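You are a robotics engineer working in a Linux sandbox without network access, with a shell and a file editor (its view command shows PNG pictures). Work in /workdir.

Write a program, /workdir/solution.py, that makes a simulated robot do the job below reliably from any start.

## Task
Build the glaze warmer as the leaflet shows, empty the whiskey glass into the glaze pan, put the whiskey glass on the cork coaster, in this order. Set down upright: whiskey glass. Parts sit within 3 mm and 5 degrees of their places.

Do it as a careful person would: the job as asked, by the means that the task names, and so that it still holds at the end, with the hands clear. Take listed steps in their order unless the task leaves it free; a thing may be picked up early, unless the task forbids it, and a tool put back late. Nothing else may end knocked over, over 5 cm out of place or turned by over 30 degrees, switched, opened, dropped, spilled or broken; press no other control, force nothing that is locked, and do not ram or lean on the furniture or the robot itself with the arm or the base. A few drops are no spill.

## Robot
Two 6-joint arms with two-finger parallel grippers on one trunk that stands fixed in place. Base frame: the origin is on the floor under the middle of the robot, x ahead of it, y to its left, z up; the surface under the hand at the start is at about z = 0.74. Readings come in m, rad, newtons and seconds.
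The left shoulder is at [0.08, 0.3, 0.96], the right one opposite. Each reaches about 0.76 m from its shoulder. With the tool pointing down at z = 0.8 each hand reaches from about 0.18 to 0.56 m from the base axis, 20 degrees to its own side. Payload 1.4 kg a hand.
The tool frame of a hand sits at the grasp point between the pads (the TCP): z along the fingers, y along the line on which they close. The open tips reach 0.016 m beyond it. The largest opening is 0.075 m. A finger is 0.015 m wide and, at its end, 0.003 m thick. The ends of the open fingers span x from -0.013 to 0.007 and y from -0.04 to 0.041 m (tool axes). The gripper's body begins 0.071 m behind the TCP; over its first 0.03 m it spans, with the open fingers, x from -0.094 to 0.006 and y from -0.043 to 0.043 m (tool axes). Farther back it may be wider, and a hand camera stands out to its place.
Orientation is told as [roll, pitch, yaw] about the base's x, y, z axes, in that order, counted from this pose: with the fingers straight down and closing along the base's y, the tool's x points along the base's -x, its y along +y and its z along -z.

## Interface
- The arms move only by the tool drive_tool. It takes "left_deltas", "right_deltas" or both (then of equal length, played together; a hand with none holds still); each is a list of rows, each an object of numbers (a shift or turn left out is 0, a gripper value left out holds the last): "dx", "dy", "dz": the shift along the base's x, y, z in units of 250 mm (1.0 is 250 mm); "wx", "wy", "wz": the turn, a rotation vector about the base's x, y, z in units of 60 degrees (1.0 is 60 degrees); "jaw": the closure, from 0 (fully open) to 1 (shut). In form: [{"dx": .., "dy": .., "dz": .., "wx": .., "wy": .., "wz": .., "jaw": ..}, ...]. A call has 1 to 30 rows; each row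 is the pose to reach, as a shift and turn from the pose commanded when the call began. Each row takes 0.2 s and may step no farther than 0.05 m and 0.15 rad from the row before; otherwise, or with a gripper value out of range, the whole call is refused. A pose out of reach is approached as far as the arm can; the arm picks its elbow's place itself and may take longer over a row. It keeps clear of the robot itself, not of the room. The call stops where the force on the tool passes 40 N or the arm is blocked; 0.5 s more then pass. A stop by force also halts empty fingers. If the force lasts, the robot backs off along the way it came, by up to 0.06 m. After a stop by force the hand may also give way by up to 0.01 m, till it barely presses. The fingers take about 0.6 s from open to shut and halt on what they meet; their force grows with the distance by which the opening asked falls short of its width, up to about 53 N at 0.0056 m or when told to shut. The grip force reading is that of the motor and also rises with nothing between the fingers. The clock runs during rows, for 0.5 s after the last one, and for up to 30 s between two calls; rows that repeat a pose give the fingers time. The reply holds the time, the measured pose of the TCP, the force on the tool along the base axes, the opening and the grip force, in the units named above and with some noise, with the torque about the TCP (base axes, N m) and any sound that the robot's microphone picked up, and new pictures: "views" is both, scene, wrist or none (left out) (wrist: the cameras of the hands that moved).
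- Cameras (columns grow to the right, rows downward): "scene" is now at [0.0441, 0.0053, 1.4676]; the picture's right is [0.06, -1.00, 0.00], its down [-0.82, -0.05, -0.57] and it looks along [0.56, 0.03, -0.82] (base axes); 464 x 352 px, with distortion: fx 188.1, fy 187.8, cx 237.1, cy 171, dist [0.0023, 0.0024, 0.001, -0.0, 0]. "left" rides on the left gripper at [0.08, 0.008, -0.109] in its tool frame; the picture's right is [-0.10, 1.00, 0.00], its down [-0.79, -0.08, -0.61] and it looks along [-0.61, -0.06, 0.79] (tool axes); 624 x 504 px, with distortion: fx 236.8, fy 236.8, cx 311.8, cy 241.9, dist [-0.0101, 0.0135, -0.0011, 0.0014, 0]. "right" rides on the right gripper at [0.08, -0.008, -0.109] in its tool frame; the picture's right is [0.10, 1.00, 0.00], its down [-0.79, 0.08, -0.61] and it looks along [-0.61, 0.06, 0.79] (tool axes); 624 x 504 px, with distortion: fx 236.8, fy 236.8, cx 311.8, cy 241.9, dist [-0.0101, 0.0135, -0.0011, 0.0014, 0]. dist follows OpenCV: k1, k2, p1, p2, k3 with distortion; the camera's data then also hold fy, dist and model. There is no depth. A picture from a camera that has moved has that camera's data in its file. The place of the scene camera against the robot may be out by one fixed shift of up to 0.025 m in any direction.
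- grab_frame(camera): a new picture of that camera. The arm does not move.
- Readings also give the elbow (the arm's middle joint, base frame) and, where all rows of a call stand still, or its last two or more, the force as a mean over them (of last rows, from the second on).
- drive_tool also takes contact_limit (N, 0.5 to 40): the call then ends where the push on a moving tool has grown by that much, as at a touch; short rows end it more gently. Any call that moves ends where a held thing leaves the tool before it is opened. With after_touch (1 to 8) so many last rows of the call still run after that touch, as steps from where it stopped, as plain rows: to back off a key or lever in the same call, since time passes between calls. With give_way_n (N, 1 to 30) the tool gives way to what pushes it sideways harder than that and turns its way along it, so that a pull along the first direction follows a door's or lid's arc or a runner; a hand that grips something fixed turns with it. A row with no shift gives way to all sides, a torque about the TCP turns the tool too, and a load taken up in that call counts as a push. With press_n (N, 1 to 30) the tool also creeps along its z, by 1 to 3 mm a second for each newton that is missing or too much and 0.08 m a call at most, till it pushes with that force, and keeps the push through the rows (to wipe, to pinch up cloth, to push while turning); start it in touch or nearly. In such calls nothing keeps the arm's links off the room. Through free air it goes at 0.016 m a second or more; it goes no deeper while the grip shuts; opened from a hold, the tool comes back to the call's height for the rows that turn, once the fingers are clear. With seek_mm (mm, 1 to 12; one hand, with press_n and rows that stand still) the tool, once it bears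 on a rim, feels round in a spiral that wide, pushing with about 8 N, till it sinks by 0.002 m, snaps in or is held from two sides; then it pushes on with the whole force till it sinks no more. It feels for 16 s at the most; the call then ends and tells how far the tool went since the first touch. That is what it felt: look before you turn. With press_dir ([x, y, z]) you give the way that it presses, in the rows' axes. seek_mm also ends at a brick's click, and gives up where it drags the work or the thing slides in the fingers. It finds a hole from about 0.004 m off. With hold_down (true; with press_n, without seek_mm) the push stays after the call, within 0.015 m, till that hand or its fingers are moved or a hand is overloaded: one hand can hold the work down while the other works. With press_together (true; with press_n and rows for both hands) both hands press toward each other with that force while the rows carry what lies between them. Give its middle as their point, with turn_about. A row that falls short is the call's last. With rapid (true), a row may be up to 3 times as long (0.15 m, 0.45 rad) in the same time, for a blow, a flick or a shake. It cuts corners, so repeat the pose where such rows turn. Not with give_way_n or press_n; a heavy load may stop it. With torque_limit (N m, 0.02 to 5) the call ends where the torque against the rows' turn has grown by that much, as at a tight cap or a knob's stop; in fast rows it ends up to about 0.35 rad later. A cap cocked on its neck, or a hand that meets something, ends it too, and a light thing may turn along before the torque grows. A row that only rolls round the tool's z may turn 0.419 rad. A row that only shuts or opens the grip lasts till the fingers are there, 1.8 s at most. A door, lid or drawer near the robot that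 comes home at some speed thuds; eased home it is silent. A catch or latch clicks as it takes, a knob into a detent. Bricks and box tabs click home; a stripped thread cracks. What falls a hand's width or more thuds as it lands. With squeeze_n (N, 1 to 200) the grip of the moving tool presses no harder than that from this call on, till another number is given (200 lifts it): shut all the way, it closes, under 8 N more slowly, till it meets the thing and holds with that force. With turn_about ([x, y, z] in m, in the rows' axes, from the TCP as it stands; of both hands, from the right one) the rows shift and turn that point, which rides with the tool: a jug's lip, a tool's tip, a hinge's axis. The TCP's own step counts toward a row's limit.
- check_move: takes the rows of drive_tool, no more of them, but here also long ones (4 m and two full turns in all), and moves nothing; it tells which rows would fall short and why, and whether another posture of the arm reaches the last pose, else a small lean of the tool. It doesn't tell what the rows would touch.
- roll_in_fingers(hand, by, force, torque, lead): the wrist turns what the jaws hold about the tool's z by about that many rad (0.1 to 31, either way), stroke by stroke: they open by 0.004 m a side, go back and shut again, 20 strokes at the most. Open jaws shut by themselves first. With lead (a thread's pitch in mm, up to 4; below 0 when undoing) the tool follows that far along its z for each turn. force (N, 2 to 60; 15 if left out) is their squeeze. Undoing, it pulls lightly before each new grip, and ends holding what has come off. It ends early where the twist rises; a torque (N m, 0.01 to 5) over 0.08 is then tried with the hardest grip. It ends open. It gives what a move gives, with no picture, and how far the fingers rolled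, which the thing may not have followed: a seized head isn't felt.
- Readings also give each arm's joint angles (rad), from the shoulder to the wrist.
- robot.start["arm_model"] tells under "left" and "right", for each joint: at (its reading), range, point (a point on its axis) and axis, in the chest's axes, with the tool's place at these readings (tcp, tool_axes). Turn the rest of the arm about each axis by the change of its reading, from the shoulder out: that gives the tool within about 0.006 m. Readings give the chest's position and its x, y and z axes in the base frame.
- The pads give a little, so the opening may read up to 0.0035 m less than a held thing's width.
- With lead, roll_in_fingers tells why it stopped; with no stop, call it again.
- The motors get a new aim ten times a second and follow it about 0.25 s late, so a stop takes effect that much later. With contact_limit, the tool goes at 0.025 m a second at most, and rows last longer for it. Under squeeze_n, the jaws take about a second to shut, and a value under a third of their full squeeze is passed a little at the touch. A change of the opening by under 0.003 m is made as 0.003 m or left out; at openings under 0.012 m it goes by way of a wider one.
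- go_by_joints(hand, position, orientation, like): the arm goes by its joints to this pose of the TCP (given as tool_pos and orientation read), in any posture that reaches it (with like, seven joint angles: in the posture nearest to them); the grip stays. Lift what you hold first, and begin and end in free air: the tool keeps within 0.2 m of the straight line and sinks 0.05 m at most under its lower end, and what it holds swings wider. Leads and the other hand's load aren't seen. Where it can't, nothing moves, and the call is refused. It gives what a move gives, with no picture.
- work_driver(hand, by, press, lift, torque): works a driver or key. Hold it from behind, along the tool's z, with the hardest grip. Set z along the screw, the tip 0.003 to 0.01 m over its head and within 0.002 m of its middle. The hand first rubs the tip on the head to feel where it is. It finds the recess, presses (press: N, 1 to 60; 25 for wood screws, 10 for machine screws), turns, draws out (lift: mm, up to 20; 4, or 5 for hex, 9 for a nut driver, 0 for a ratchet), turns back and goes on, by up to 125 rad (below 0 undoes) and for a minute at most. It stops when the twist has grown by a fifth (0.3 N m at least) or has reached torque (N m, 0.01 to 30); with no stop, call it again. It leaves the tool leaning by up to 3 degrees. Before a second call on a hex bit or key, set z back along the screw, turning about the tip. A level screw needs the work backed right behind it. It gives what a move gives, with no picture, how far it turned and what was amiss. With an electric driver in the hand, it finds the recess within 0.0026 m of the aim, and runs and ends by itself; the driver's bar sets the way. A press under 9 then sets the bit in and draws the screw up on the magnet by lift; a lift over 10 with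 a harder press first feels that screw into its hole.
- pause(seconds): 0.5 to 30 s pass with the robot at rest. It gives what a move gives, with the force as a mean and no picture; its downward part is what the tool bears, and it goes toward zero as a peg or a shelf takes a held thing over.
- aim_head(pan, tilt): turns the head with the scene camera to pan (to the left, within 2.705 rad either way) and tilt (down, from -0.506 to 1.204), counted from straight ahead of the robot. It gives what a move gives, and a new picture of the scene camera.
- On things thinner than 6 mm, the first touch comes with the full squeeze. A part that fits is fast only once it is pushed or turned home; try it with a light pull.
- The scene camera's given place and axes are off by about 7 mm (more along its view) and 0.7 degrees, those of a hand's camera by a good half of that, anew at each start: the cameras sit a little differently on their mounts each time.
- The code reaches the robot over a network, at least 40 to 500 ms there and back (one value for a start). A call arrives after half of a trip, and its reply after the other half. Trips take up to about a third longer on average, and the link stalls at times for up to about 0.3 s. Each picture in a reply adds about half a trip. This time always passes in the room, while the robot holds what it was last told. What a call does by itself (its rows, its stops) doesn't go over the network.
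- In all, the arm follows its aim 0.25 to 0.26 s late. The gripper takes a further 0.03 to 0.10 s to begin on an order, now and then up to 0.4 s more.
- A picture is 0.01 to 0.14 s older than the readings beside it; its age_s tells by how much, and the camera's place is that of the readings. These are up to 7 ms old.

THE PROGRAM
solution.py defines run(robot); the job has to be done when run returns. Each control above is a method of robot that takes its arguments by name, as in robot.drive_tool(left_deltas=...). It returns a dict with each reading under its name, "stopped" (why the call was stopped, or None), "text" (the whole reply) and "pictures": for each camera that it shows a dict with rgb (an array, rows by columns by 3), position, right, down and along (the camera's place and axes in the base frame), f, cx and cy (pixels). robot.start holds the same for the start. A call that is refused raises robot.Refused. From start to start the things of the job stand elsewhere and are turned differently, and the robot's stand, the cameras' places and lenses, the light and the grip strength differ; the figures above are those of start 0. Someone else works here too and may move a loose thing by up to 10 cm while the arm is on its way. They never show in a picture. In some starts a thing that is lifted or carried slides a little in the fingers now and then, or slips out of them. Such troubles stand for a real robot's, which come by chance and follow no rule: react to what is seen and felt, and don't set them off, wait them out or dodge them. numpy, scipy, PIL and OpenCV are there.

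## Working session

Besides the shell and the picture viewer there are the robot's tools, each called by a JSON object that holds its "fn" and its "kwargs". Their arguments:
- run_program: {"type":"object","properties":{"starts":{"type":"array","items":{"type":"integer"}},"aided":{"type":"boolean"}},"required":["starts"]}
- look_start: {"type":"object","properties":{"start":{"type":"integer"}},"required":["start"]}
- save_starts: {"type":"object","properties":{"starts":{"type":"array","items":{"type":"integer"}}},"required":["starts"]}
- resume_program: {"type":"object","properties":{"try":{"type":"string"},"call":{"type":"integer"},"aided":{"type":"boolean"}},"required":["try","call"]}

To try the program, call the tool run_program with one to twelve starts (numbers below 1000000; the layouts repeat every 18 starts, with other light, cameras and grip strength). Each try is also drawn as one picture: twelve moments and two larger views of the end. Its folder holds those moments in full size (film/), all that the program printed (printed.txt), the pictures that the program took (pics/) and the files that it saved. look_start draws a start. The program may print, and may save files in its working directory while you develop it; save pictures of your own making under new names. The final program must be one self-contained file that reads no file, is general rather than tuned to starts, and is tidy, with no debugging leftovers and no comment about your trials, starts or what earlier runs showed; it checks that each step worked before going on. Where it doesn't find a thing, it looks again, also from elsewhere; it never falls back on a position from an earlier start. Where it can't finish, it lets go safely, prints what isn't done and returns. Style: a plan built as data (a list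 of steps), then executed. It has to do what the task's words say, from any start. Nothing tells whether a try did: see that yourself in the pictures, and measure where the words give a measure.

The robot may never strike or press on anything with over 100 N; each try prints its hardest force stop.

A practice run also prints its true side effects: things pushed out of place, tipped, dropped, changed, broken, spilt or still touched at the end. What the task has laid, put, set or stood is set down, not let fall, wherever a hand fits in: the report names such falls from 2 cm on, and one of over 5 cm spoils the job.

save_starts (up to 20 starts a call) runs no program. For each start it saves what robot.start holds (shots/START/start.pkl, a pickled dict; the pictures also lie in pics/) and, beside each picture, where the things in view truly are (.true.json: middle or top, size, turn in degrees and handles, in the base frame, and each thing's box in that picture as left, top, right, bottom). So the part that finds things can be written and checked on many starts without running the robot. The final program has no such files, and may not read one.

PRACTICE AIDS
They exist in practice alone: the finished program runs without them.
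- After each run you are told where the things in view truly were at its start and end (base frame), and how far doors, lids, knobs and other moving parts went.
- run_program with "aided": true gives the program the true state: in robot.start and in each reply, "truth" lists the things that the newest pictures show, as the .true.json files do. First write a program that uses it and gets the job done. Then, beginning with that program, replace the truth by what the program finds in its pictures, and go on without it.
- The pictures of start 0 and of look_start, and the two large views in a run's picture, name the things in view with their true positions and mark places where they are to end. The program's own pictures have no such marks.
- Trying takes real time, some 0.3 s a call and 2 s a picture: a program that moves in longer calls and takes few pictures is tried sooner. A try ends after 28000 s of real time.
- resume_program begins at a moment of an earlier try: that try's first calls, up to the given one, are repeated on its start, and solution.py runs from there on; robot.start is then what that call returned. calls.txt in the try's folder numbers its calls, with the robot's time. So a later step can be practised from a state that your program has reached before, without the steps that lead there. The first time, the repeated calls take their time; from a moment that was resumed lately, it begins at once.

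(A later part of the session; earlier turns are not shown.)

```bash
cd /workdir; cat src/0*.py src/10_geometry.py src/20_shapes.py
```

```text
"""Builds the glaze warmer, empties the whiskey glass into its pan and sets the glass on the coaster.

Every part has a small 3D model whose edges are fitted to the pictures. The board and the parts on
it calibrate each arm as it works; a part in the hand is measured against the warmer and steered
into its place. Lengths are in metres, poses are 4 x 4 matrices in the base frame, or stacks of them.
"""
import itertools

import cv2
import numpy as np
from scipy.spatial.transform import Rotation

# ------------------------------------------------------------------------------------------ poses

X_AXIS, Y_AXIS, UP = np.eye(3)
DEG = np.pi / 180
FINGERS_DOWN = np.diag([-1.0, 1.0, -1.0])
inverse = np.linalg.inv


def norm(v):
    return np.linalg.norm(v, axis=-1)


def unit(v):
    v = np.asarray(v, float)
    return v / (norm(v)[..., None] + 1e-12)


def wrap(angle):
    return (angle + np.pi) % (2 * np.pi) - np.pi


def times(amounts, vector):
    return np.asarray(amounts, float)[..., None] * vector


def turn(vector):
    vector = np.asarray(vector, float)
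    return Rotation.from_rotvec(vector.reshape(-1, 3)).as_matrix().reshape(vector.shape + (3,))


def turn_vector(R):
    return Rotation.from_matrix(R.reshape(-1, 3, 3)).as_rotvec().reshape(R.shape[:-1])


def pose(position=(0, 0, 0), R=np.eye(3)):
    T = np.zeros(np.broadcast_shapes(np.shape(position)[:-1], R.shape[:-2]) + (4, 4))
    T[..., :3, :3], T[..., :3, 3], T[..., 3, 3] = R, position, 1
    return T


def origin(T):
    return T[..., :3, 3]


def axes(T):
    return T[..., :3, :3]


def upright(position=(0, 0, 0), yaw=0.0):
    return pose(position, turn(times(yaw, UP)))


def carry(T, points):
    """One point, or a list of points, given in the frame T."""
    points = np.asarray(points, float)
    if points.ndim == 1:
        return axes(T) @ points + origin(T)
    return points @ axes(T).swapaxes(-1, -2) + origin(T)[..., None, :]


def shifted(T, by):
    return pose(origin(T) + by, axes(T))


def nudged(T, twist):
    """T shifted by twist[:3] and turned about its own origin by twist[3:], in base axes."""
    return pose(origin(T) + twist[..., :3], turn(twist[..., 3:]) @ axes(T))


def twist_between(A, B):
    """The twist that nudges A onto B."""
    return np.concatenate([origin(B) - origin(A), turn_vector(axes(B) @ axes(A).swapaxes(-1, -2))], -1)


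def yaw_of(T):
    return np.arctan2(T[..., 1, 0] - T[..., 0, 1], T[..., 0, 0] + T[..., 1, 1])


def tilt_of(T):
    return np.arccos(np.clip(T[..., 2, 2], -1, 1))


def tool_axes(heading, lean, roll=0.0):
    """Fingers leaning from straight down towards a heading, then rolled about that heading."""
    return turn(times(heading, UP)) @ turn(times(roll, X_AXIS)) @ turn(times(lean, -Y_AXIS)) @ FINGERS_DOWN


def orthonormal(R):
    u, _, vt = np.linalg.svd(R)
    return u @ vt


def spread(shift, angle, frame=np.eye(3)):
    """Covariance of a twist from standard deviations along and about the axes of a frame."""
    root = np.kron(np.eye(2), frame) @ np.diag(np.r_[np.ones(3) * shift, np.ones(3) * angle] + 1e-6)
    return root @ root.T


def combinations(*choices):
    """Every combination of the given values, as one array for each kind."""
    return np.array(list(itertools.product(*choices)), float).T


# ----------------------------------------------------------------------------------------- shapes

TABLE_Z, BOARD_Z = 0.740, 0.752
BASE_HEIGHT, RECESS_DEPTH = 0.017, 0.011
PEG_ALONG, PEG_ACROSS, PEG_LENGTH = 0.042, 0.060, 0.009
FRAME_HEIGHT, PLATE_THICKNESS = 0.062, 0.004
PAN_RADIUS, PAN_HEIGHT = 0.061, 0.078
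GLASS_RADIUS, GLASS_HEIGHT, COASTER_HEIGHT = 0.027, 0.080, 0.006
HANDLE = np.array([[0.084, 0, 0.0681], [0.152, 0, 0.0767]])

# How red, green and blue change on crossing an edge inwards; ANY takes every change of colour.
DARK = -np.ones(3) / 3
YELLOW = np.array([0.5, 0.5, -1.0])
BLUE = np.array([-1.0, 0.0, 1.0])
RED = np.array([1.0, -0.7, -0.3])
ANY = np.zeros(3)

# Columns of a table of edge samples. A sample shows where both of its faces look at the camera.
AT, ALONG, INWARD, FACE, OTHER_FACE, COLOUR = (slice(i, i + 3) for i in range(0, 18, 3))
WEIGHT = 18


def edge_table(at, along, inward, face, other_face, colour, weight):
    columns = [np.broadcast_to(c, at.shape) for c in (at, along, inward, face, other_face, colour)]
    return np.hstack(columns + [np.full((len(at), 1), float(weight))])


def carry_edges(T, edges):
    moved = edges.copy()
    moved[:, :15] = (edges[:, :15].reshape(-1, 3) @ T[:3, :3].T).reshape(-1, 15)
    moved[:, AT] += T[:3, 3]
    return moved


def line(a, b, count, margin=0.06):
    a, b = np.array(a, float), np.array(b, float)
    return a + np.linspace(margin, 1 - margin, count)[:, None] * (b - a), unit(b - a)


def circle(centre, radius, count):
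    """Points, tangents and outward normals of a level circle."""
    angle = (np.arange(count) + 0.5) * 2 * np.pi / count
    out = np.c_[np.cos(angle), np.sin(angle), np.zeros(count)]
    return centre + radius * out, np.cross(UP, out), out


class Shape:
    """Edges that a camera can see on a part, and the solids that it fills."""

    def __init__(self):
        self.edges = np.zeros((0, 19))
        self.barrels = []
        self.solids = []
        self.shading = None
        self.tint = None

    def mark(self, at, along, inward, face, colour, weight=1.0, other_face=None):
        other_face = face if other_face is None else other_face
        self.edges = np.vstack([self.edges, edge_table(at, along, inward, face, other_face, colour, weight)])

    def corner(self, at, along, a, b, colour, from_a=1.0, from_b=1.0, crease=0.0):
        """The edge between faces a and b: an outline seen from either one, a crease from both."""
        if from_a:
            self.mark(at, along, -b, a, colour, from_a, -b)
        if from_b:
            self.mark(at, along, -a, b, colour, from_b, -a)
        if crease:
            self.mark(at, along, -b, a, ANY, crease, b)

    def slab(self, half, bottom, top, colour, pitch, crease=0.0, foot=1.0):
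        """The edges of a box round the z axis."""
        for out in (X_AXIS, Y_AXIS, -X_AXIS, -Y_AXIS):
            side = np.cross(UP, out)
            middle, reach = out * (np.abs(out[:2]) @ half), side * (np.abs(side[:2]) @ half)
            count = max(4, int(2 * norm(reach) / pitch))
            at, along = line(middle - reach, middle + reach, count, 0.06 if count > 4 else 0.25)
            self.corner(at + UP * top, along, UP, out, colour, crease=crease)
            self.corner(at + UP * bottom, along, out, -UP, colour, foot, foot)

    def disc(self, centre, radius, count, colour, weight=1.0):
        at, along, out = circle(np.array(centre, float), radius, count)
        self.mark(at, along, -out, UP, colour, weight)

    def hoop(self, z, radius, count, inward, colour, weight=1.0):
        at, along, out = circle(UP * z, radius, count)
        self.mark(at, along, inward, out, colour, weight)

    def barrel(self, a, b, radius, count, colour, weight=1.0, flare=0.0):
        self.barrels.append((np.array(a, float), np.array(b, float), radius, count, colour, weight, flare))

    def box(self, low, high):
        low, high = np.array(low, float), np.array(high, float)
        self.solids.append((False, (low + high) / 2, (high - low) / 2))

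    def drum(self, radius, bottom, top, at=(0, 0)):
        self.solids.append((True, np.r_[at, (bottom + top) / 2], np.array([radius, radius, (top - bottom) / 2])))

    def edges_from(self, eye):
        """All edge samples, with the outlines that the round parts show to an eye."""
        tables = [self.edges]
        for a, b, radius, count, colour, weight, flare in self.barrels:
            at, along = line(a, b, count, 0.1)
            radii = radius + flare * np.linspace(0.1, 0.9, count)
            across = eye - a - along * ((eye - a) @ along)
            if norm(across) > 1.2 * radius:
                near, side = radius / norm(across), np.cross(along, unit(across))
                for sign in (1, -1):
                    out = unit(across) * near + sign * side * np.sqrt(1 - near ** 2)
                    view = unit(eye - at)
                    tables.append(edge_table(at + times(radii, out), along, -out, view, view, colour, weight))
        return np.vstack(tables)

    def distance(self, points):
        """Signed distance of points from the solids."""
        nearest = np.full(points.shape[:-1], np.inf)
        for round_, centre, half in self.solids:
            x, y, z = (np.abs(points[..., i] - centre[i]) for i in range(3))
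            sides = [np.hypot(x, y) - half[0]] if round_ else [x - half[0], y - half[1]]
            d = np.array(sides + [z - half[2]])
            nearest = np.minimum(nearest, np.sqrt((np.maximum(d, 0) ** 2).sum(0)) + np.minimum(d.max(0), 0))
        return nearest

    def skin(self):
        """Points that cover the solids."""
        points = []
        for round_, centre, half in self.solids:
            x, y, z = (np.linspace(-h, h, 2 + int(h / 0.012)) for h in half)
            if round_:
                points += [circle(centre + UP * level, half[0], 4 + int(half[0] / 0.004))[0] for level in z]
            else:
                points.append(centre + combinations(x, y, z).T)
        return np.vstack(points)

    def hides(self, points, eye, grow, first=None):
        """Which points lie behind or in the (first so many) solids, grown by a margin, seen from an eye."""
        hidden = np.zeros(len(points), bool)
        ray = eye - points + 1e-9
        for round_, centre, half in self.solids[:first]:
            start, half = points - centre, half + grow
            a, b = (-half - start) / ray, (half - start) / ray
            enter, leave = np.minimum(a, b).max(1), np.maximum(a, b).min(1)
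            if round_:
                square = (ray[:, :2] ** 2).sum(1)
                middle = -(start[:, :2] * ray[:, :2]).sum(1) / square
                chord = np.sqrt(np.maximum(middle ** 2 - ((start[:, :2] ** 2).sum(1) - half[..., 0] ** 2) / square, 0))
                enter, leave = np.maximum(enter, middle - chord), np.minimum(leave, middle + chord)
            hidden |= (enter < leave) & (leave > 0) & (enter < 1)
        return hidden


class Balls:
    """A shape made of balls, each a centre and a radius."""

    def __init__(self, balls):
        self.centres, self.radii = balls[:, :3], balls[:, 3]

    def distance(self, points):
        squares = (points ** 2).sum(-1)[..., None] - 2 * points @ self.centres.T + (self.centres ** 2).sum(-1)
        return (np.sqrt(np.maximum(squares, 0)) - self.radii).min(-1)

    def hides(self, points, eye, grow):
        ray, out = (eye - points)[:, None], self.centres - points[:, None]
        share = np.clip((out * ray).sum(-1) / (ray ** 2).sum(-1), 0, 1)
        return (norm(out - times(share, ray)) < self.radii + grow).any(-1)


def peg_holes():
    return [np.array([a * PEG_ALONG, b * PEG_ACROSS, 0]) for a in (-1, 1) for b in (-1, 1)]


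def board_shape():
    s = Shape()
    s.slab((0.1697, 0.2798), -0.011, 0, -YELLOW, 0.012, foot=0.3)
    s.box((-0.170, -0.280, -0.012), (0.170, 0.280, 0))
    return s


def rack_shape():
    s = Shape()
    s.slab((0.065, 0.040), 0, 0.0136, YELLOW, 0.008, foot=0.0)
    s.box((-0.065, -0.040, 0), (0.065, 0.040, 0.014))
    return s


def block_shape(low, high):
    s = Shape()
    s.box(low, high)
    return s


def trunk_shape():
    """The robot's own deck with the mast of its head and both shoulders."""
    s = block_shape((-0.3, -0.47, 0.7), (0.17, 0.47, 0.87))
    s.drum(0.05, 0.87, 1.5, (-0.035, 0))
    for side in (1, -1):
        s.drum(0.06, 0.87, 1.02, (0.06, side * 0.3))
    return s


def base_shape():
    s = Shape()
    s.slab((0.0727, 0.0727), 0.0035, BASE_HEIGHT, DARK, 0.006, crease=0.4, foot=0.8)
    for hole in peg_holes():
        s.disc(hole + UP * BASE_HEIGHT, 0.0044, 10, DARK)
    at, along, out = circle(UP * BASE_HEIGHT, 0.0288, 36)
    s.mark(at, along, -out, UP, DARK, 1.0, -out)
    s.box((-0.073, -0.073, 0), (0.073, 0.073, BASE_HEIGHT))
    return s


def can_shape():
    s = Shape()
    s.hoop(0.0137, 0.0281, 40, UP, BLUE)
    s.hoop(0.0344, 0.0281, 40, -UP, BLUE)
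    s.barrel(UP * 0.0137, UP * 0.0344, 0.0281, 6, BLUE)
    at, along, out = circle(UP * 0.0396, 0.0272, 40)
    s.mark(at, along, -out, UP, ANY, 0.7, -out)
    s.drum(0.028, 0, 0.040)
    return s


def frame_shape():
    """Long axis along x, origin under the middle of the lower bar."""
    s = Shape()
    lines = [(wall, (-half, 0, z), (half, 0, z), count) for wall, half, z, count in (
        (-UP, 0.037, 0.0005, 14), (UP, 0.028, 0.0148, 10), (-UP, 0.028, 0.0472, 10), (UP, 0.037, 0.0619, 14))]
    for side in (1, -1):
        lines += [(-side * X_AXIS, (side * 0.0362, 0, 0.023), (side * 0.0362, 0, 0.039), 4),
                  (side * X_AXIS, (side * 0.0539, 0, 0.002), (side * 0.0539, 0, 0.060), 12)]
        x = side * PEG_ALONG
        for z in (-0.007, FRAME_HEIGHT + 0.002):
            s.barrel((x, 0, z), (x, 0, z + 0.005), 0.0035, 3, YELLOW, 0.5)
        s.drum(0.004, -PEG_LENGTH, FRAME_HEIGHT + PEG_LENGTH, (x, 0))
        s.box((side * 0.045 - 0.009, -0.004, 0), (side * 0.045 + 0.009, 0.004, FRAME_HEIGHT))
    for face, (wall, a, b, count) in itertools.product((Y_AXIS, -Y_AXIS), lines):
        at, along = line(a, b, count)
        s.corner(at + face * 0.004, along, face, wall, YELLOW, crease=0.4)
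    s.box((-0.054, -0.004, 0), (0.054, 0.004, 0.015))
    s.box((-0.054, -0.004, 0.047), (0.054, 0.004, FRAME_HEIGHT))
    return s


def plate_shape():
    s = Shape()
    s.slab((0.0729, 0.0729), 0.0002, 0.0039, ANY, 0.006, crease=0.5)
    s.disc(UP * 0.0039, 0.0355, 40, ANY)
    at, along, out = circle(UP * 0.0002, 0.0355, 40)
    s.mark(at, along, -out, -out, ANY)
    for hole in peg_holes():
        s.disc(hole + UP * 0.0039, 0.0045, 10, ANY)
    s.box((-0.073, -0.073, 0), (0.073, 0.073, PLATE_THICKNESS))
    return s


def bowl_shape():
    s = Shape()
    s.disc(UP * 0.0782, 0.0604, 72, -RED)
    s.hoop(0.0024, 0.0587, 60, UP, RED)
    s.barrel(UP * 0.008, UP * 0.072, 0.0582, 8, RED, 0.3, flare=0.0027)
    s.drum(PAN_RADIUS, 0, PAN_HEIGHT)
    s.shading = 1
    return s


def pan_shape():
    """Origin under the middle of the bowl, handle along x."""
    s = bowl_shape()
    s.barrel(*HANDLE, 0.0088, 14, ANY)
    s.barrel((0.063, 0, 0.0654), HANDLE[0], 0.0045, 4, RED)
    s.box((0.061, -0.009, 0.059), (0.152, 0.009, 0.086))
    return s


def glass_shape():
    s = Shape()
    s.disc(UP * GLASS_HEIGHT, 0.0269, 40, DARK)
    s.disc(UP * GLASS_HEIGHT, 0.0246, 40, -DARK)
    s.barrel(UP * 0.008, UP * 0.060, 0.0252, 10, ANY, 0.5, flare=0.001)
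    s.drum(GLASS_RADIUS, 0, GLASS_HEIGHT)
    return s


def coaster_shape():
    s = Shape()
    at, along, out = circle(UP * 0.0053, 0.0419, 56)
    s.mark(at, along, -out, UP, ANY)
    s.drum(0.042, 0, COASTER_HEIGHT)
    s.tint = YELLOW
    return s


# Outline of each open finger of the right hand in tool axes: up the inner side, round the tip and
# down the outer side. The left hand is its mirror image.
FINGER_OUTLINES = 1e-3 * np.array([
    [[-48.0, -39.8, -32.7], [-9.9, -37.7, 12.0], [4.0, -38.3, 18.0], [5.7, -40.6, 16.4],
     [6.0, -45.3, -11.6], [4.9, -62.0, -48.5], [4.5, -62.3, -68.1]],
    [[-55.6, 39.6, -41.6], [-8.9, 37.0, 12.9], [4.1, 37.6, 17.5], [5.8, 39.8, 16.3],
     [5.9, 44.6, -11.2], [6.3, 62.0, -53.4], [6.8, 61.5, -60.6]]])
WIDEST = 0.075


def finger_outlines(side, opening):
    outlines = FINGER_OUTLINES * [1, -side, 1]
    return outlines + np.sign(outlines) * Y_AXIS * (opening - WIDEST) / 2


def fingers_shape(side, opening):
    s = Shape()
    for outline in finger_outlines(side, opening):
        inside = outline[[0, 1, 4, 5]].mean(0)
        for a, b, count in zip(outline, outline[1:], (14, 4, 2, 8, 14, 6)):
            at, along = line(a, b, count, 0.3 if count == 2 else 0.12)
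            s.mark(at, along, unit(inside - (a + b) / 2), np.array([0.6, 0, -0.8]), DARK)
    return s


def hand_balls(opening):
    """Balls (centre in tool axes, radius) that fill the fingers, and others for the body and camera."""
    finger = 1e-3 * np.array([[-7, 13, 2], [3, 15, 2], [-14, 3, 3], [3, 3, 3], [-24, -10, 4], [-10, -10, 4],
                              [2, -10, 4], [-34, -28, 8], [-18, -28, 8], [-2, -28, 8], [-42, -46, 12],
                              [-24, -46, 12], [-6, -46, 12], [-58, -62, 12], [-32, -62, 12], [-6, -62, 12]])
    x, z, radius = finger.T
    fingers = np.vstack([np.c_[x, sign * (opening / 2 + radius), z, radius] for sign in (1, -1)])
    palm = combinations((-79, -56, -33, -9), (-47, -16, 16, 47), [-86], [15]).T
    rest = [[-44, 0, -115, 34], [-44, 0, -145, 34], [-44, 0, -166, 40],
            [86, 0, -117, 26], [55, 0, -130, 14], [25, 0, -135, 14]]
    return fingers, 1e-3 * np.vstack([palm, rest])


class Thing:
    """A shape with a name and a pose; the pose is None while the thing's place is not known."""

    def __init__(self, name, shape, where=None):
        self.name, self.shape, self.pose, self.last_pose = name, shape, where, None

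    def lose(self):
        if self.pose is not None:
            self.pose, self.last_pose = None, self.pose

    @property
    def position(self):
        return origin(self.pose)

    def distance(self, points):
        return self.shape.distance(carry(inverse(self.pose), points))

cat: 'src/0*.py': No such file or directory
```

```bash
cd /workdir; cat src/30_vision.py src/40_kinematics.py
```

```text
# ----------------------------------------------------------------------------------------- vision

def white_balanced(rgb):
    """The picture with its palest bright parts made grey and given a set brightness."""
    pixels = rgb[::4, ::4].reshape(-1, 3).astype(np.float32)
    pixels = pixels[pixels.mean(1) >= np.percentile(pixels.mean(1), 70)]
    warmth = (pixels[:, 0] - pixels[:, 2]) / (pixels.sum(1) + 1)
    white = np.median(pixels[warmth <= np.percentile(warmth, 30)], axis=0)
    return rgb.astype(np.float32) * (220 / np.maximum(white, 60))


class Shot:
    """A picture with its lens and the best known pose of its camera."""

    def __init__(self, picture):
        self.image = white_balanced(np.asarray(picture["rgb"]))
        self.pose = pose(picture["position"], orthonormal(np.c_[picture["right"], picture["down"], picture["along"]]))
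        self.focal = np.array([picture["f"], picture.get("fy", picture["f"])])
        self.centre = np.array([picture["cx"], picture["cy"]])
        self.lens = np.array(picture.get("dist", np.zeros(5)), float)
        self.size = np.array(self.image.shape[1::-1])
        self.covered = np.zeros(self.image.shape[:2], np.uint8)
        self.in_front = []
        self.sure = False

    @property
    def eye(self):
        return origin(self.pose)

    def project(self, points):
        v = (points - self.eye) @ axes(self.pose)
        depth = np.maximum(v[..., 2], 1e-3)
        x, y = np.clip(v[..., 0] / depth, -3, 3), np.clip(v[..., 1] / depth, -3, 3)
        k1, k2, p1, p2, k3 = self.lens
        r = np.minimum(x * x + y * y, 4)
        gain = 1 + r * (k1 + r * (k2 + r * k3))
        flat = np.stack([x * gain + 2 * p1 * x * y + p2 * (r + 2 * x * x),
                         y * gain + 2 * p2 * x * y + p1 * (r + 2 * y * y)], -1)
        return flat * self.focal + self.centre

    def shows(self, pixels):
        inside = ((pixels > 3) & (pixels < self.size - 4)).all(-1)
        index = np.clip(np.rint(pixels), 0, self.size - 1).astype(int)
        return inside & (self.covered[index[..., 1], index[..., 0]] == 0)

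    def cover_gripper(self, tool, side, opening):
        """Leaves out the pixels that the hand's own fingers and body take up."""
        body = np.array([[0.005, y, -0.060] for y in (-0.05, 0.05)])
        for outline in (*finger_outlines(side, opening), body):
            pixels = self.project(carry(tool, outline))
            down = pixels[[0, -1]] * [1, 0] + [0, self.size[1]]
            cv2.fillPoly(self.covered, [np.rint(np.vstack([pixels, down[::-1]])).astype(np.int32)], 1)
        self.covered = cv2.dilate(self.covered, np.ones((7, 7), np.uint8))

    def normals(self, edges, at):
        """Pixels of the edge samples at these points and the unit normals that point inwards."""
        pixels = self.project(at)
        along = unit(self.project(at + 1e-4 * edges[..., ALONG]) - pixels)
        normal = along[..., ::-1] * [-1, 1]
        inward = self.project(at + 1e-4 * edges[..., INWARD]) - pixels
        return pixels, normal * np.where((normal * inward).sum(-1) < 0, -1, 1)[..., None]

    def visible_edges(self, things, scenery=()):
        """The edge samples of the things that face the camera and that nothing hides."""
        tables = []
        for thing in things:
            eye = carry(inverse(thing.pose), self.eye)
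            edges = thing.shape.edges_from(eye)
            view = unit(eye - edges[:, AT])
            edges = edges[((view * edges[:, FACE]).sum(1) > 0.03) & ((view * edges[:, OTHER_FACE]).sum(1) > 0)]
            edges = carry_edges(thing.pose, edges[~thing.shape.hides(edges[:, AT], eye, -0.0025, thing.shape.shading)])
            edges = edges[self.shows(self.project(edges[:, AT]))]
            for other in [*scenery, *self.in_front]:
                if other is not thing and other.pose is not None and len(edges):
                    back = inverse(other.pose)
                    points = carry(back, edges[:, AT])
                    touching = other.shape.distance(points) < 0.003
                    margin = np.where(touching, -0.0015, 0.002)[:, None]
                    edges = edges[~other.shape.hides(points, carry(back, self.eye), margin)]
            tables.append(edges)
        return np.vstack(tables)

    def colours(self, pixels):
        pixels = pixels.astype(np.float32)
        return cv2.remap(self.image, pixels[..., 0], pixels[..., 1], cv2.INTER_LINEAR,
                         borderMode=cv2.BORDER_REPLICATE)

    def contrast_across(self, edges, pixels, normals, reach):
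        """The wanted contrast at each half pixel along each normal, from -reach to reach."""
        middle = pixels[:, None] + normals[:, None] * np.arange(-reach - 1, reach + 1.1, 0.5)[:, None]
        along = (normals[:, ::-1] * [-1, 1])[:, None]
        profile = sum(self.colours(middle + k * along) for k in (-1, 0, 1)) / 3
        return contrast(profile[:, 4:] - profile[:, :-4], edges[:, None, COLOUR]) * self.shows(middle[:, 2:-2])

    def pixel_rates(self, at, normals, pivot):
        """How far each sample moves along its normal per unit of a twist about the pivot."""
        moves = self.project(at[:, None] + 1e-5 * np.eye(3)) - self.project(at)[:, None]
        rates = (moves * normals[:, None]).sum(-1) / 1e-5
        return np.c_[rates, np.cross(at - pivot, rates)]


def contrast(change, colour):
    return np.where(colour.any(-1), (change * colour).sum(-1), norm(change) / 1.7)


def nearest_edges(strength, reach):
    """Offset of the best matching edge along each normal, and how clear that edge is (0 to 1)."""
    offsets, middle = np.arange(-reach, reach + 0.1, 0.5), strength[:, 1:-1]
    peaks = (middle >= strength[:, :-2]) & (middle > strength[:, 2:]) & (middle > 4)
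    merit = peaks * np.sqrt(np.abs(middle)) * np.exp(-(offsets[1:-1] / reach) ** 2)
    best, rows = merit.argmax(1) + 1, np.arange(len(strength))
    a, b, c = (strength[rows, best + k] for k in (-1, 0, 1))
    offset = offsets[best] + np.clip(0.25 * (a - c) / np.minimum(a - 2 * b + c, -1e-6), -0.25, 0.25)
    return offset, peaks.any(1) * np.clip(b / 12, 0, 1)


class Fit:
    """A twist found in pictures, its covariance, and the weight of edges in view and matched."""

    def __init__(self, twist, covariance, in_view=0.0, matched=0.0):
        self.twist, self.covariance, self.in_view, self.matched = twist, covariance, in_view, matched

    @property
    def share(self):
        return self.matched / max(self.in_view, 1e-9)

    @property
    def merit(self):
        return 1.3 * self.matched - 0.3 * self.in_view

    def holds(self, share=0.5, matched=15):
        return self.share >= share and self.matched >= matched


def fit_edges(mover, shots, things, scenery, prior):
    """Moves one thing, or the camera of one shot, until the edges lie on those in the pictures."""
    start, sign = mover.pose, -1 if isinstance(mover, Shot) else 1
    stiffness = np.linalg.inv(prior)

    def sample(twist, reach):
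        mover.pose = nudged(start, twist)
        parts = [(np.zeros(0), np.zeros((0, 6)), np.zeros((0, 4 * reach + 1)))]
        for shot in shots:
            edges = shot.visible_edges(things, scenery)
            if len(edges):
                pixels, normals = shot.normals(edges, edges[:, AT])
                parts.append((edges[:, WEIGHT], sign * shot.pixel_rates(edges[:, AT], normals, origin(mover.pose)),
                              shot.contrast_across(edges, pixels, normals, reach)))
        return [np.concatenate(column) for column in zip(*parts)]

    def refine(twist):
        result = Fit(twist, prior)
        for reach in (4, 3, 2, 2):
            worth, rates, strength = sample(twist, reach)
            if len(worth) < 6:
                return Fit(twist, prior)
            offset, clarity = nearest_edges(strength, reach)
            step = np.zeros(6)
            for _ in range(4):
                weight = worth * clarity / (1 + ((offset - rates @ step) * 3 / reach) ** 2) ** 2
                information = rates.T @ (rates * weight[:, None]) + stiffness
                step = np.linalg.solve(information, rates.T @ (weight * offset) - stiffness @ twist)
            twist = twist + step
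            close = np.exp(-((offset - rates @ step) / 1.1) ** 4) * clarity
            result = Fit(twist, np.linalg.inv(information), worth.sum(), close @ worth)
        return result

    best, root = refine(np.zeros(6)), np.linalg.cholesky(prior)
    for scale in (1, 0.5, 0.25):
        twists, wander = likely_twists(sample, best.twist * (scale < 1), scale * root)
        best = max([best, *map(refine, twists)], key=lambda fit: fit.merit - 0.5 * fit.twist @ stiffness @ fit.twist)
        if wander < 6:
            break
    mover.pose = nudged(start, best.twist)
    return best


def likely_twists(sample, centre, root):
    """Starting points for a fit, from draws round a twist, and how many pixels those draws wander."""
    rates = (sample(centre, 1)[1] @ root).astype(np.float32)
    if len(rates) < 6:
        return [], 0
    wander = float(np.sqrt(np.mean((rates ** 2).sum(1))))
    reach = int(np.clip(4 * wander, 6, 90))
    worth, _, strength = sample(centre, reach)
    merit = (np.sqrt(np.clip(strength / 40, 0, 1)) * worth[:, None]).astype(np.float32)
    rng = np.random.default_rng(0)
    draws, width = rng.normal(0, 1.3, (2500, 6)), 0.35
    while True:
        blurred = cv2.GaussianBlur(merit, (0, 1), max(1.0, 2 * width * wander))
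        index = np.clip(2 * (draws @ rates.T + reach) + 0.5, 0, 4 * reach).astype(int)
        score = blurred[np.arange(len(worth)), index].sum(1) - 0.15 * (draws ** 2).sum(1)
        draws = draws[np.argsort(-score)]
        if width * wander < 0.5:
            break
        draws = np.repeat(draws[:100], 15, axis=0) + rng.normal(0, 0.8 * width, (1500, 6))
        width *= 0.65
    picks = []
    for draw in draws[:400]:
        if len(picks) < 3 and all(np.sqrt(np.mean((rates @ (draw - p)) ** 2)) > 1.2 for p in picks):
            picks.append(draw)
    return [centre + root @ draw for draw in picks], wander


def edge_votes(shot, thing, poses, blur):
    """For a thing at poses that are close and turned alike: the contrast on its edges, and their weight."""
    middle = poses[len(poses) // 2]
    edges = shot.visible_edges([Thing(thing.name, thing.shape, middle)])
    edges = edges[::1 + len(edges) // 70 * (len(poses) > 1)]
    if not len(edges):
        return np.zeros((2, len(poses)))
    normals = blur * shot.normals(edges, edges[:, AT])[1]
    pixels = shot.project(edges[:, AT] + (origin(poses) - origin(middle))[:, None])
    across, along = (contrast(shot.colours(pixels + step) - shot.colours(pixels - step), edges[:, COLOUR])
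                     for step in (normals, normals[:, ::-1] * [-1, 1]))
    votes, weight = np.clip((across - 0.5 * np.abs(along)) / 25, 0, 1), edges[:, WEIGHT] * shot.shows(pixels)
    if thing.shape.tint is not None:
        inside = shot.colours(pixels + 2 * normals)
        votes *= np.clip(inside @ thing.shape.tint / (0.1 * inside.sum(-1) + 5), 0, 1)
    return np.array([(votes * weight).sum(1), weight.sum(1)])


def likely_poses(shots, thing, poses, count, blur=1.5):
    """The best few of the given poses for a thing, well apart."""
    kinds = np.c_[np.floor(origin(poses) / [0.06, 0.06, 1]), np.round(poses[:, :2, 2] / 0.06),
                  np.round(yaw_of(poses) / DEG)]
    group = np.unique(kinds, axis=0, return_inverse=True)[1].ravel()
    tally = np.zeros((2, len(poses)))
    for members in (group == g for g in range(group.max() + 1)):
        tally[:, members] = sum(edge_votes(shot, thing, poses[members], blur) for shot in shots)
    score = tally[0] / (tally[1] + 0.3 * tally[1].max() + 1e-9)
    found = []
    for _ in range(count):
        found.append(poses[score.argmax()])
        score[norm(origin(poses) - origin(found[-1])) < 0.02] = -1
    return found


def spun(T, degrees):
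    """Poses turned about their own upright axis by each of the angles."""
    return (T[..., None, :, :] @ upright(yaw=np.array(degrees) * DEG)).reshape(-1, 4, 4)


def grid(centre, half_x, half_y, pitch):
    x, y = np.meshgrid(np.arange(-half_x, half_x + 1e-9, pitch), np.arange(-half_y, half_y + 1e-9, pitch))
    return centre + np.c_[x.ravel(), y.ravel(), np.zeros(x.size)]


# ------------------------------------------------------------------------------------- kinematics

JOINTS = [0, 1, 3, 4, 5, 6]


class Chain:
    """An arm as its motors tell it: a swivel, three joints in one upright plane, a swing and a roll.

    Its angles are zero with all links pointing straight up and the swing and roll in their middle.
    """

    def __init__(self, model, chest):
        points = np.array(model["point"])[JOINTS] + chest
        axis = unit(np.array(model["axis"])[JOINTS])
        wrist = points[5] + axis[5] * ((points[4] - points[5]) @ axis[5])
        tool = pose(np.array(model["tcp"]) + chest, orthonormal(np.array(model["tool_axes"]).T))
        self.shoulder = np.r_[points[0, :2], points[1, 2]]
        self.outset = norm(points[1] - self.shoulder)
        self.lengths = norm(np.diff([*points[1:4], wrist], axis=0))
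        self.wrist_in_tool = carry(inverse(tool), wrist)
        sense = np.sign((axis * [UP, Y_AXIS, Y_AXIS, Y_AXIS, -X_AXIS, -UP]).sum(1))
        travel = (np.array(model["range"]).T - model["at"])[:, JOINTS]
        self.limits = self.solve(tool) + np.sort(sense * travel, axis=0)

    def joints(self, angles):
        """Where the shoulder, the elbow, the end of the forearm and the wrist are."""
        out = np.stack([np.cos(angles[..., :1]), np.sin(angles[..., :1]), 0 * angles[..., :1]], -1)
        pitch = np.cumsum(angles[..., 1:4], -1)[..., None]
        links = self.lengths[:, None] * (np.sin(pitch) * out + np.cos(pitch) * UP)
        return self.shoulder + np.cumsum(np.concatenate([self.outset * out, links], -2), -2)

    def forward(self, angles):
        R = (turn(times(angles[..., 0], UP)) @ turn(times(angles[..., 1:4].sum(-1) - np.pi, Y_AXIS))
             @ turn(times(angles[..., 4], -X_AXIS)) @ turn(times(angles[..., 5], -UP)) @ FINGERS_DOWN)
        return pose(self.joints(angles)[..., 3, :] - R @ self.wrist_in_tool, R)

    def solve(self, tool):
        """Joint angles for a tool pose; out of reach, the elbow comes out stretched."""
        wrist = carry(tool, self.wrist_in_tool) - self.shoulder
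        swivel = np.arctan2(wrist[..., 1], wrist[..., 0])
        R = turn(times(swivel, -UP)) @ axes(tool) @ FINGERS_DOWN
        pitch = np.arctan2(R[..., 0, 2], R[..., 2, 2]) + np.pi
        swing, roll = np.arcsin(np.clip(R[..., 1, 2], -1, 1)), -np.arctan2(R[..., 1, 0], R[..., 1, 1])
        upper, fore, last = self.lengths
        out, up = norm(wrist[..., :2]) - self.outset - last * np.sin(pitch), wrist[..., 2] - last * np.cos(pitch)
        elbow = np.arccos(np.clip((out ** 2 + up ** 2 - upper ** 2 - fore ** 2) / (2 * upper * fore), -1, 1))
        lift = np.arctan2(out, up) - np.arctan2(fore * np.sin(elbow), upper + fore * np.cos(elbow))
        return np.stack([swivel, lift, elbow, pitch - lift - elbow, swing, roll], -1)

    def slack(self, angles):
        """How far the nearest joint is from its end, or the elbow or wrist from lining up."""
        ends = np.minimum(angles - self.limits[0], self.limits[1] - angles).min(-1)
        return np.minimum(ends, np.minimum(0.5 * (angles[..., 2] - 0.2), 1.35 - np.abs(angles[..., 4])))


class Calibration:
    """A Kalman filter for where the tool truly is at given joint readings.

    Its state holds joint offsets, a shift and tilt of the shoulder, a twist of the tool, the sag of
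    shoulder and elbow, and a remainder that holds only near the present posture.
    """

    OFFSETS, SHOULDER, TOOL, SAG, LOCAL = slice(0, 6), slice(6, 12), slice(12, 18), slice(18, 20), slice(20, 26)
    LOCAL_SPREAD = np.r_[[0.0015] * 3, [0.003] * 3]

    def __init__(self, chain):
        self.chain = chain
        self.state = np.zeros(26)
        self.covariance = np.diag(np.r_[0.012, 0.012, 0.015, 0.035, 0.035, 0.035,
                                        0.014, 0.014, 0.005, 0.003, 0.003, 0.008,
                                        [0.0015] * 3, [0.003] * 3, 0.02, 0.03, self.LOCAL_SPREAD] ** 2)

    def tool(self, angles, state=None):
        state = self.state if state is None else state
        joints = self.chain.joints(angles)
        levers = norm(joints[..., 3:, :2] - joints[..., :2, :2]) - [0.4, 0.25]
        angles = angles + state[..., self.OFFSETS] + (state[..., self.SAG] * levers) @ np.eye(6)[1:3]
        shoulder = pose(self.chain.shoulder)
        tool = nudged(shoulder, state[..., self.SHOULDER]) @ inverse(shoulder) @ self.chain.forward(angles)
        return nudged(tool @ nudged(pose(), state[..., self.TOOL]), state[..., self.LOCAL])

    def angles_for(self, target):
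        """The joint readings that truly put the tool at a pose."""
        angles = self.chain.solve(target)
        for _ in range(3):
            angles = self.chain.solve(nudged(target, twist_between(self.tool(angles), self.chain.forward(angles))))
        return angles

    def rates(self, angles, mount):
        """Twist of the camera per unit of each state."""
        varied = self.tool(angles, self.state + 1e-5 * np.eye(len(self.state)))
        return twist_between(self.tool(angles) @ mount, varied @ mount).T / 1e-5

    def age(self, distance):
        """Forgets the local remainder as the hand moves on."""
        keep = np.ones(len(self.state))
        keep[self.LOCAL] = 0.97 * np.exp(-distance / 0.2)
        self.state *= keep
        self.covariance *= np.outer(keep, keep)
        self.covariance[self.LOCAL, self.LOCAL] += np.diag((1 - keep[self.LOCAL] ** 2) * self.LOCAL_SPREAD ** 2)

    def widened(self, doubt):
        """The covariance with a larger doubt about the local remainder."""
        covariance = self.covariance.copy()
        covariance[self.LOCAL, self.LOCAL] += np.diag((doubt * self.LOCAL_SPREAD) ** 2)
        return covariance

    def learn(self, rates, fit, covariance):
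        prior = rates @ covariance @ rates.T
        gain = covariance @ rates.T @ np.linalg.inv(prior)
        self.state = self.state + gain @ fit.twist
        self.covariance = covariance - gain @ (prior - fit.covariance) @ gain.T
```

```bash
cd /workdir; cat src/50_arm.py src/60_bench.py
```

```text
# ------------------------------------------------------------------------------------------- arms

ROW_KEYS = ("dx", "dy", "dz", "wx", "wy", "wz")
ROW_UNITS = np.repeat([0.25, np.pi / 3], 3)
BRISK, STEADY, GENTLE = 0.04, 0.022, 0.008
STIFFNESS = np.array([80, 90, 80, 28, 28, 28])

# A dying wiggle of all joints, which lets each come to rest in the middle of its friction.
WIGGLE = np.outer(np.linspace(1, 0, 12) * (-1) ** np.arange(12), [10, 20, -18, 18, 18, 15]) / 1000


class Trouble(Exception):
    """A step did not work out."""


def effort(twists):
    return np.maximum(norm(twists[..., :3]), 0.33 * norm(twists[..., 3:]))


def shortfall(value, wanted):
    return np.clip(1 - value / wanted, 0, None) ** 2


def paced(path, pace):
    """Poses along a path, at most a pace apart and closer at its ends."""
    steps = twist_between(path[:-1], path[1:])
    covered = np.r_[0, np.cumsum(effort(steps) + 1e-9)]
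    count = int(covered[-1] / pace) + (3 if covered[-1] > pace else 1)
    speed = np.minimum(1, (1 + np.minimum(np.arange(count), np.arange(count)[::-1])) / 3)
    index = np.interp(np.cumsum(speed) / speed.sum() * covered[-1], covered, np.arange(len(path)))
    whole = np.minimum(index.astype(int), len(steps) - 1)
    return nudged(path[whole], steps[whole] * (index - whole)[:, None])


class Arm:
    """One arm with its camera. All poses given to it are true ones, not readings."""

    def __init__(self, robot, name):
        self.robot, self.name, self.side = robot, name, 1 if name == "left" else -1
        self.chain = Chain(robot.start["arm_model"][name], np.array(robot.start["chest position"]))
        self.calibration = Calibration(self.chain)
        self.load, self.load_in_tool, self.grips = None, None, None
        self.read(robot.start)
        self.aim = self.reading
        self.lens = Shot(robot.start["pictures"][name])
        self.lens.pose = inverse(self.reading) @ self.lens.pose
        fingers = Thing("fingers", fingers_shape(self.side, self.opening), pose())
        fit_edges(self.lens, [self.lens], [fingers], (), spread(0.0035, 0.0035))
        self.lens.cover_gripper(pose(), self.side, self.opening)

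    def read(self, reply):
        R = Rotation.from_euler("xyz", reply[self.name + "_orientation"]).as_matrix() @ FINGERS_DOWN
        self.reading = pose(reply[self.name + "_tool_pos"], R)
        self.angles = self.chain.solve(self.reading)
        self.opening = reply[self.name + "_opening"]
        self.force = np.array(reply[self.name + "_contact_force"])

    @property
    def tool(self):
        return self.calibration.tool(self.angles)

    @property
    def body(self):
        """The arm and hand as a thing in the room."""
        joints, hand = self.chain.joints(self.angles), np.vstack(hand_balls(self.opening))
        links = np.vstack([np.linspace(a, b, 7) for a, b in zip(joints, joints[1:])])
        balls = [np.c_[links, np.full(len(links), 0.045)], np.c_[carry(self.tool, hand[:, :3]), hand[:, 3] + 0.004]]
        return Thing(self.name + " arm", Balls(np.vstack(balls)), pose())

    def send(self, aims, opening=None, **options):
        """Drives through poses given as readings."""
        rows = [dict(zip(ROW_KEYS, map(float, twist / ROW_UNITS))) for twist in twist_between(self.aim, np.array(aims))]
        if opening is not None:
            rows = [dict(row, jaw=float(np.clip(1 - opening / WIDEST, 0, 1))) for row in rows]
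        before = self.reading
        reply = self.robot.drive_tool(**{self.name + "_deltas": rows}, **options)
        self.read(reply)
        self.aim = self.reading if reply["stopped"] else aims[-1]
        self.calibration.age(effort(twist_between(before, self.reading)))
        self.place_load()
        return reply

    def place_load(self):
        if self.load:
            self.load.pose = self.tool @ self.load_in_tool

    def hold(self, thing):
        self.load, self.load_in_tool = thing, inverse(self.tool) @ thing.pose if thing else None

    def tool_for(self, load_pose):
        return load_pose @ inverse(self.load_in_tool)

    def follow(self, path, pace, **options):
        """Takes the tool along a path from where it is; tells why it was stopped, if it was."""
        aims = self.chain.forward(self.calibration.angles_for(np.array(path)))
        aims = paced(np.array([self.aim, *aims]), pace)
        for first in range(0, len(aims), 24):
            stopped = self.send(aims[first:first + 24], **options)["stopped"]
            if stopped:
                return stopped
        return None

    def ease(self, target, push=0.0):
        """A short move that ends in a wiggle, pushing down by so many newtons more than before."""
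        start, end = self.chain.solve(self.aim), self.calibration.angles_for(target)
        aim = self.chain.forward(end)
        rise = (self.chain.forward(end + 1e-5 * np.eye(6))[:, 2, 3] - aim[2, 3]) / 1e-5
        share = np.minimum(np.arange(1, len(WIGGLE) + 1) / 5, 1)
        reply = self.send(self.chain.forward(start + times(share, end - push * rise / STIFFNESS - start) + WIGGLE))
        self.aim = self.reading if reply["stopped"] else aim
        return reply["stopped"]

    def set_fingers(self, opening, **options):
        self.send([self.aim] * 2, opening, **options)

    def shoot(self):
        shot = Shot(self.send([self.aim], views="wrist")["pictures"][self.name])
        shot.pose = self.tool @ self.lens.pose
        shot.cover_gripper(self.tool, self.side, self.opening)
        return shot

    def calibrate(self, shot, landmarks, scenery):
        """Corrects the shot's pose, and the arm's calibration with it, from things at known places."""
        rates, tries = self.calibration.rates(self.angles, self.lens.pose), []
        for doubt in (0, 2.5):
            covariance = self.calibration.widened(doubt)
            fit = fit_edges(shot, [shot], landmarks, scenery, rates @ covariance @ rates.T)
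            shot.pose = self.tool @ self.lens.pose
            tries.append((fit.share - 0.04 * doubt, fit, covariance))
            if fit.holds(0.78) or fit.in_view < 15:
                break
        _, fit, covariance = max(tries, key=lambda t: t[0])
        shot.sure = fit.holds(0.65)
        if shot.sure:
            self.calibration.learn(rates, fit, covariance)
        shot.pose = self.tool @ self.lens.pose
        self.place_load()

    def slack(self, tools):
        return self.chain.slack(self.calibration.angles_for(tools))

    def gaps(self, tools, opening, obstacles, gripped=None, load_in_tool=None):
        """For each tool pose: how far each obstacle is from the arm, and from the fingers with their load."""
        fingers, body = hand_balls(opening)
        if load_in_tool is not None:
            skin = carry(load_in_tool, gripped.shape.skin())
            fingers = np.vstack([fingers, np.c_[skin, np.zeros(len(skin))]])
        joints = self.chain.joints(self.chain.solve(tools))
        links = np.einsum("lj,...jk->...lk", [[0, 0, 1, 0], [0, 0.25, 0.75, 0], [0, 0.5, 0.5, 0]], joints)
        points = np.concatenate([links, carry(tools, np.vstack([body, fingers])[:, :3])], -2)
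        radii = np.r_[[0.045] * 3, body[:, 3], fingers[:, 3]]
        gaps = []
        for thing in obstacles:
            body_gaps, finger_gaps = np.split(thing.distance(points) - radii, [-len(fingers)], axis=-1)
            gaps.append([body_gaps.min(-1) + (thing is gripped and load_in_tool is not None),
                         finger_gaps.min(-1) + (thing is gripped)])
        return np.moveaxis(gaps, -1, 0)

    def swing(self, a, b):
        """Poses from a to b that swing about the shoulder and keep an upright load upright."""
        ends = np.array([a, b])
        out = origin(ends) - self.chain.shoulder
        bearing = np.arctan2(out[:, 1], out[:, 0])
        heading = bearing + wrap(np.arctan2(-ends[:, 0, 1], ends[:, 1, 1]) - bearing)
        rest = turn(times(heading, -UP)) @ axes(ends)
        share = np.linspace(0, 1, 2 + int(effort(twist_between(a, b)) / 0.012))
        bearing, heading, radius, z = (np.interp(share, [0, 1], v)
                                       for v in (bearing, heading, norm(out[:, :2]), out[:, 2]))
        R = turn(times(heading, UP)) @ turn(times(share, turn_vector(rest[1] @ rest[0].T))) @ rest[0]
        return pose(self.chain.shoulder + np.c_[radius * np.cos(bearing), radius * np.sin(bearing), z], R)

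    def route(self, start, end, obstacles, opening):
        """The shortest path that keeps well clear of the obstacles, or None."""
        def moved(T, z, pull):
            inward = unit((self.chain.shoulder - origin(T)) * [1, 1, 0])
            return shifted(T, UP * (z - T[2, 3]) + pull * inward)

        def cost(path):
            gaps, slack = self.gaps(path, opening, obstacles, self.load, self.load_in_tool), self.slack(path)
            least = np.minimum(0.005, np.minimum(gaps[0], gaps[-1]) - 0.001)
            if (gaps < least).any() or slack.min() < min(0.04, slack[0] - 0.02, slack[-1] - 0.02):
                return np.inf
            crowding = 1 + 60 * shortfall(gaps, 0.035).sum((1, 2)) + 20 * shortfall(slack, 0.15)
            return effort(twist_between(path[:-1], path[1:])) @ crowding[1:]

        top = max(start[2, 3], end[2, 3])
        plain = [[]] + [[moved(start, top + rise, pull), moved(end, top + rise, pull)]
                        for rise in (0, 0.03, 0.06, 0.10) for pull in (0, 0.06)]
        rng = np.random.default_rng(0)
        roundabout = [[moved(T, top + rng.uniform(-0.03, 0.16), rng.uniform(-0.1, 0.15)) for T in (start, end)]
                      for _ in range(60)]
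        for choices in (plain, roundabout):
            paths = [np.concatenate([self.swing(a, b) for a, b in zip([start, *via], [*via, end])]) for via in choices]
            costs = [cost(path) for path in paths]
            if min(costs) < np.inf:
                return paths[np.argmin(costs)]
        return None


# ------------------------------------------------------------------------------------------ bench

BOARD_HALF = np.array([0.170, 0.280])
SHAPES = {"board": board_shape, "rack": rack_shape, "base": base_shape, "plate": plate_shape,
          "near frame": frame_shape, "far frame": frame_shape, "can": can_shape, "pan": pan_shape,
          "glass": glass_shape, "coaster": coaster_shape}

# Where the board holds the kit, from the middle of its top.
KIT = {"board": pose(), "base": pose((0.060, 0, 0)), "plate": pose((0.070, -0.185, 0.016)),
       "rack": upright((-0.110, -0.180, 0), np.pi / 2),
       "near frame": upright((-0.134, -0.180, 0.014), np.pi / 2),
       "far frame": upright((-0.086, -0.180, 0.014), np.pi / 2)}


# Radius of the foot of each round thing.
FEET = {"pan": 0.051, "can": 0.027, "glass": 0.024, "coaster": 0.042}


class Bench:
    """The things in front of the robot, as far as they have been found."""

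    def __init__(self):
        self.things = {name: Thing(name, shape()) for name, shape in SHAPES.items()}
        self.table = Thing("table", block_shape((0.15, -1, 0.7), (1.2, 1, TABLE_Z)), pose())
        self.trunk = Thing("trunk", trunk_shape(), pose())
        self.leaflet = Thing("leaflet", block_shape((0.185, -0.26, -0.012), (0.42, 0.26, 0.26)))
        self.unseen = Thing("unseen", block_shape((-0.26, -0.38, 0), (0.2, 0.46, 0.12)))

    def __getitem__(self, name):
        return self.things[name]

    @property
    def scenery(self):
        return [thing for thing in self.things.values() if thing.pose is not None]

    @property
    def obstacles(self):
        lost = len(self.scenery) < len(self.things)
        return self.scenery + [self.table, self.trunk, self.leaflet] + [self.unseen] * lost

    def lay_kit(self, board):
        self.leaflet.pose = self.unseen.pose = board
        for name, place in KIT.items():
            self[name].pose = board @ place

    def find_kit(self, shot):
        """Looks for the board and its base in a picture of the scene camera."""
        kit = Thing("kit", board_shape())
        kit.shape.edges = np.vstack([kit.shape.edges, carry_edges(KIT["base"], self["base"].shape.edges)])
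        places = grid(np.array([0.45, 0, BOARD_Z]), 0.2, 0.3, 0.006)
        stated, found = shot.pose, []
        for board in likely_poses([shot], kit, spun(pose(places), [-6, -3, 0, 3, 6]), 3, blur=1.0):
            kit.pose, shot.pose = board, stated
            fit = fit_edges(shot, [shot], [kit], (), spread(0.015, 0.8 * DEG))
            seen = stated @ inverse(shot.pose) @ board
            found.append((fit, upright(np.r_[origin(seen)[:2], BOARD_Z], yaw_of(seen))))
        fit, board = max(found, key=lambda f: f[0].matched)
        self.lay_kit(board)
        return fit.holds(0.35, 60)

    def resting_poses(self, places, foot):
        """How a round foot may rest at places on the board's plane: on it, on the table, or on both."""
        local = carry(inverse(self["board"].pose), places) * [1, 1, 0]
        beyond = np.abs(local[:, :2]) - BOARD_HALF
        out, beyond = np.eye(3)[beyond.argmax(1)] * np.sign(local), beyond.max(1)
        overhang = np.clip(beyond, 0, foot)
        slope = np.arcsin((BOARD_Z - TABLE_Z) / (foot + overhang))
        leaning = pose(local - times(slope * overhang, UP), turn(times(slope, np.cross(UP, out))))
        return self["board"].pose @ np.concatenate([pose(local[beyond < 0.012]),
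                                                    pose(local[beyond > foot - 0.006] + UP * (TABLE_Z - BOARD_Z)),
                                                    leaning[(beyond > -0.015) & (beyond < foot)]])

    def refit(self, thing, shots, shift=0.004, rise=0.001, tilt=0.5 * DEG, spin=2 * DEG):
        """Fits a thing near where it is thought to be."""
        prior = spread([shift, shift, rise], [tilt, tilt, spin], axes(thing.pose))
        return fit_edges(thing, shots, [thing], self.scenery, prior)

    def search(self, thing, shots, places):
        """Looks for a round-footed thing at all of the places; tells whether it was found."""
        probe = Thing(thing.name, bowl_shape() if thing.name == "pan" else thing.shape)
        thing.pose, found = None, []
        for probe.pose in likely_poses(shots, probe, self.resting_poses(places, FEET[thing.name]), 3):
            tilt = 2 * DEG if tilt_of(probe.pose) > 0.01 else 0.3 * DEG
            found.append((self.refit(probe, shots, tilt=tilt, spin=0), probe.pose))
        fit, where = max(found, key=lambda f: f[0].share * f[0].matched)
        if thing.name == "pan":
            where = likely_poses(shots, thing, spun(where, range(0, 360, 3)), 1)[0]
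        thing.pose = where
        fit = self.refit(thing, shots, 0.002, tilt=0.2 * DEG)
        if not fit.holds():
            thing.pose = None
        return fit.holds()
```

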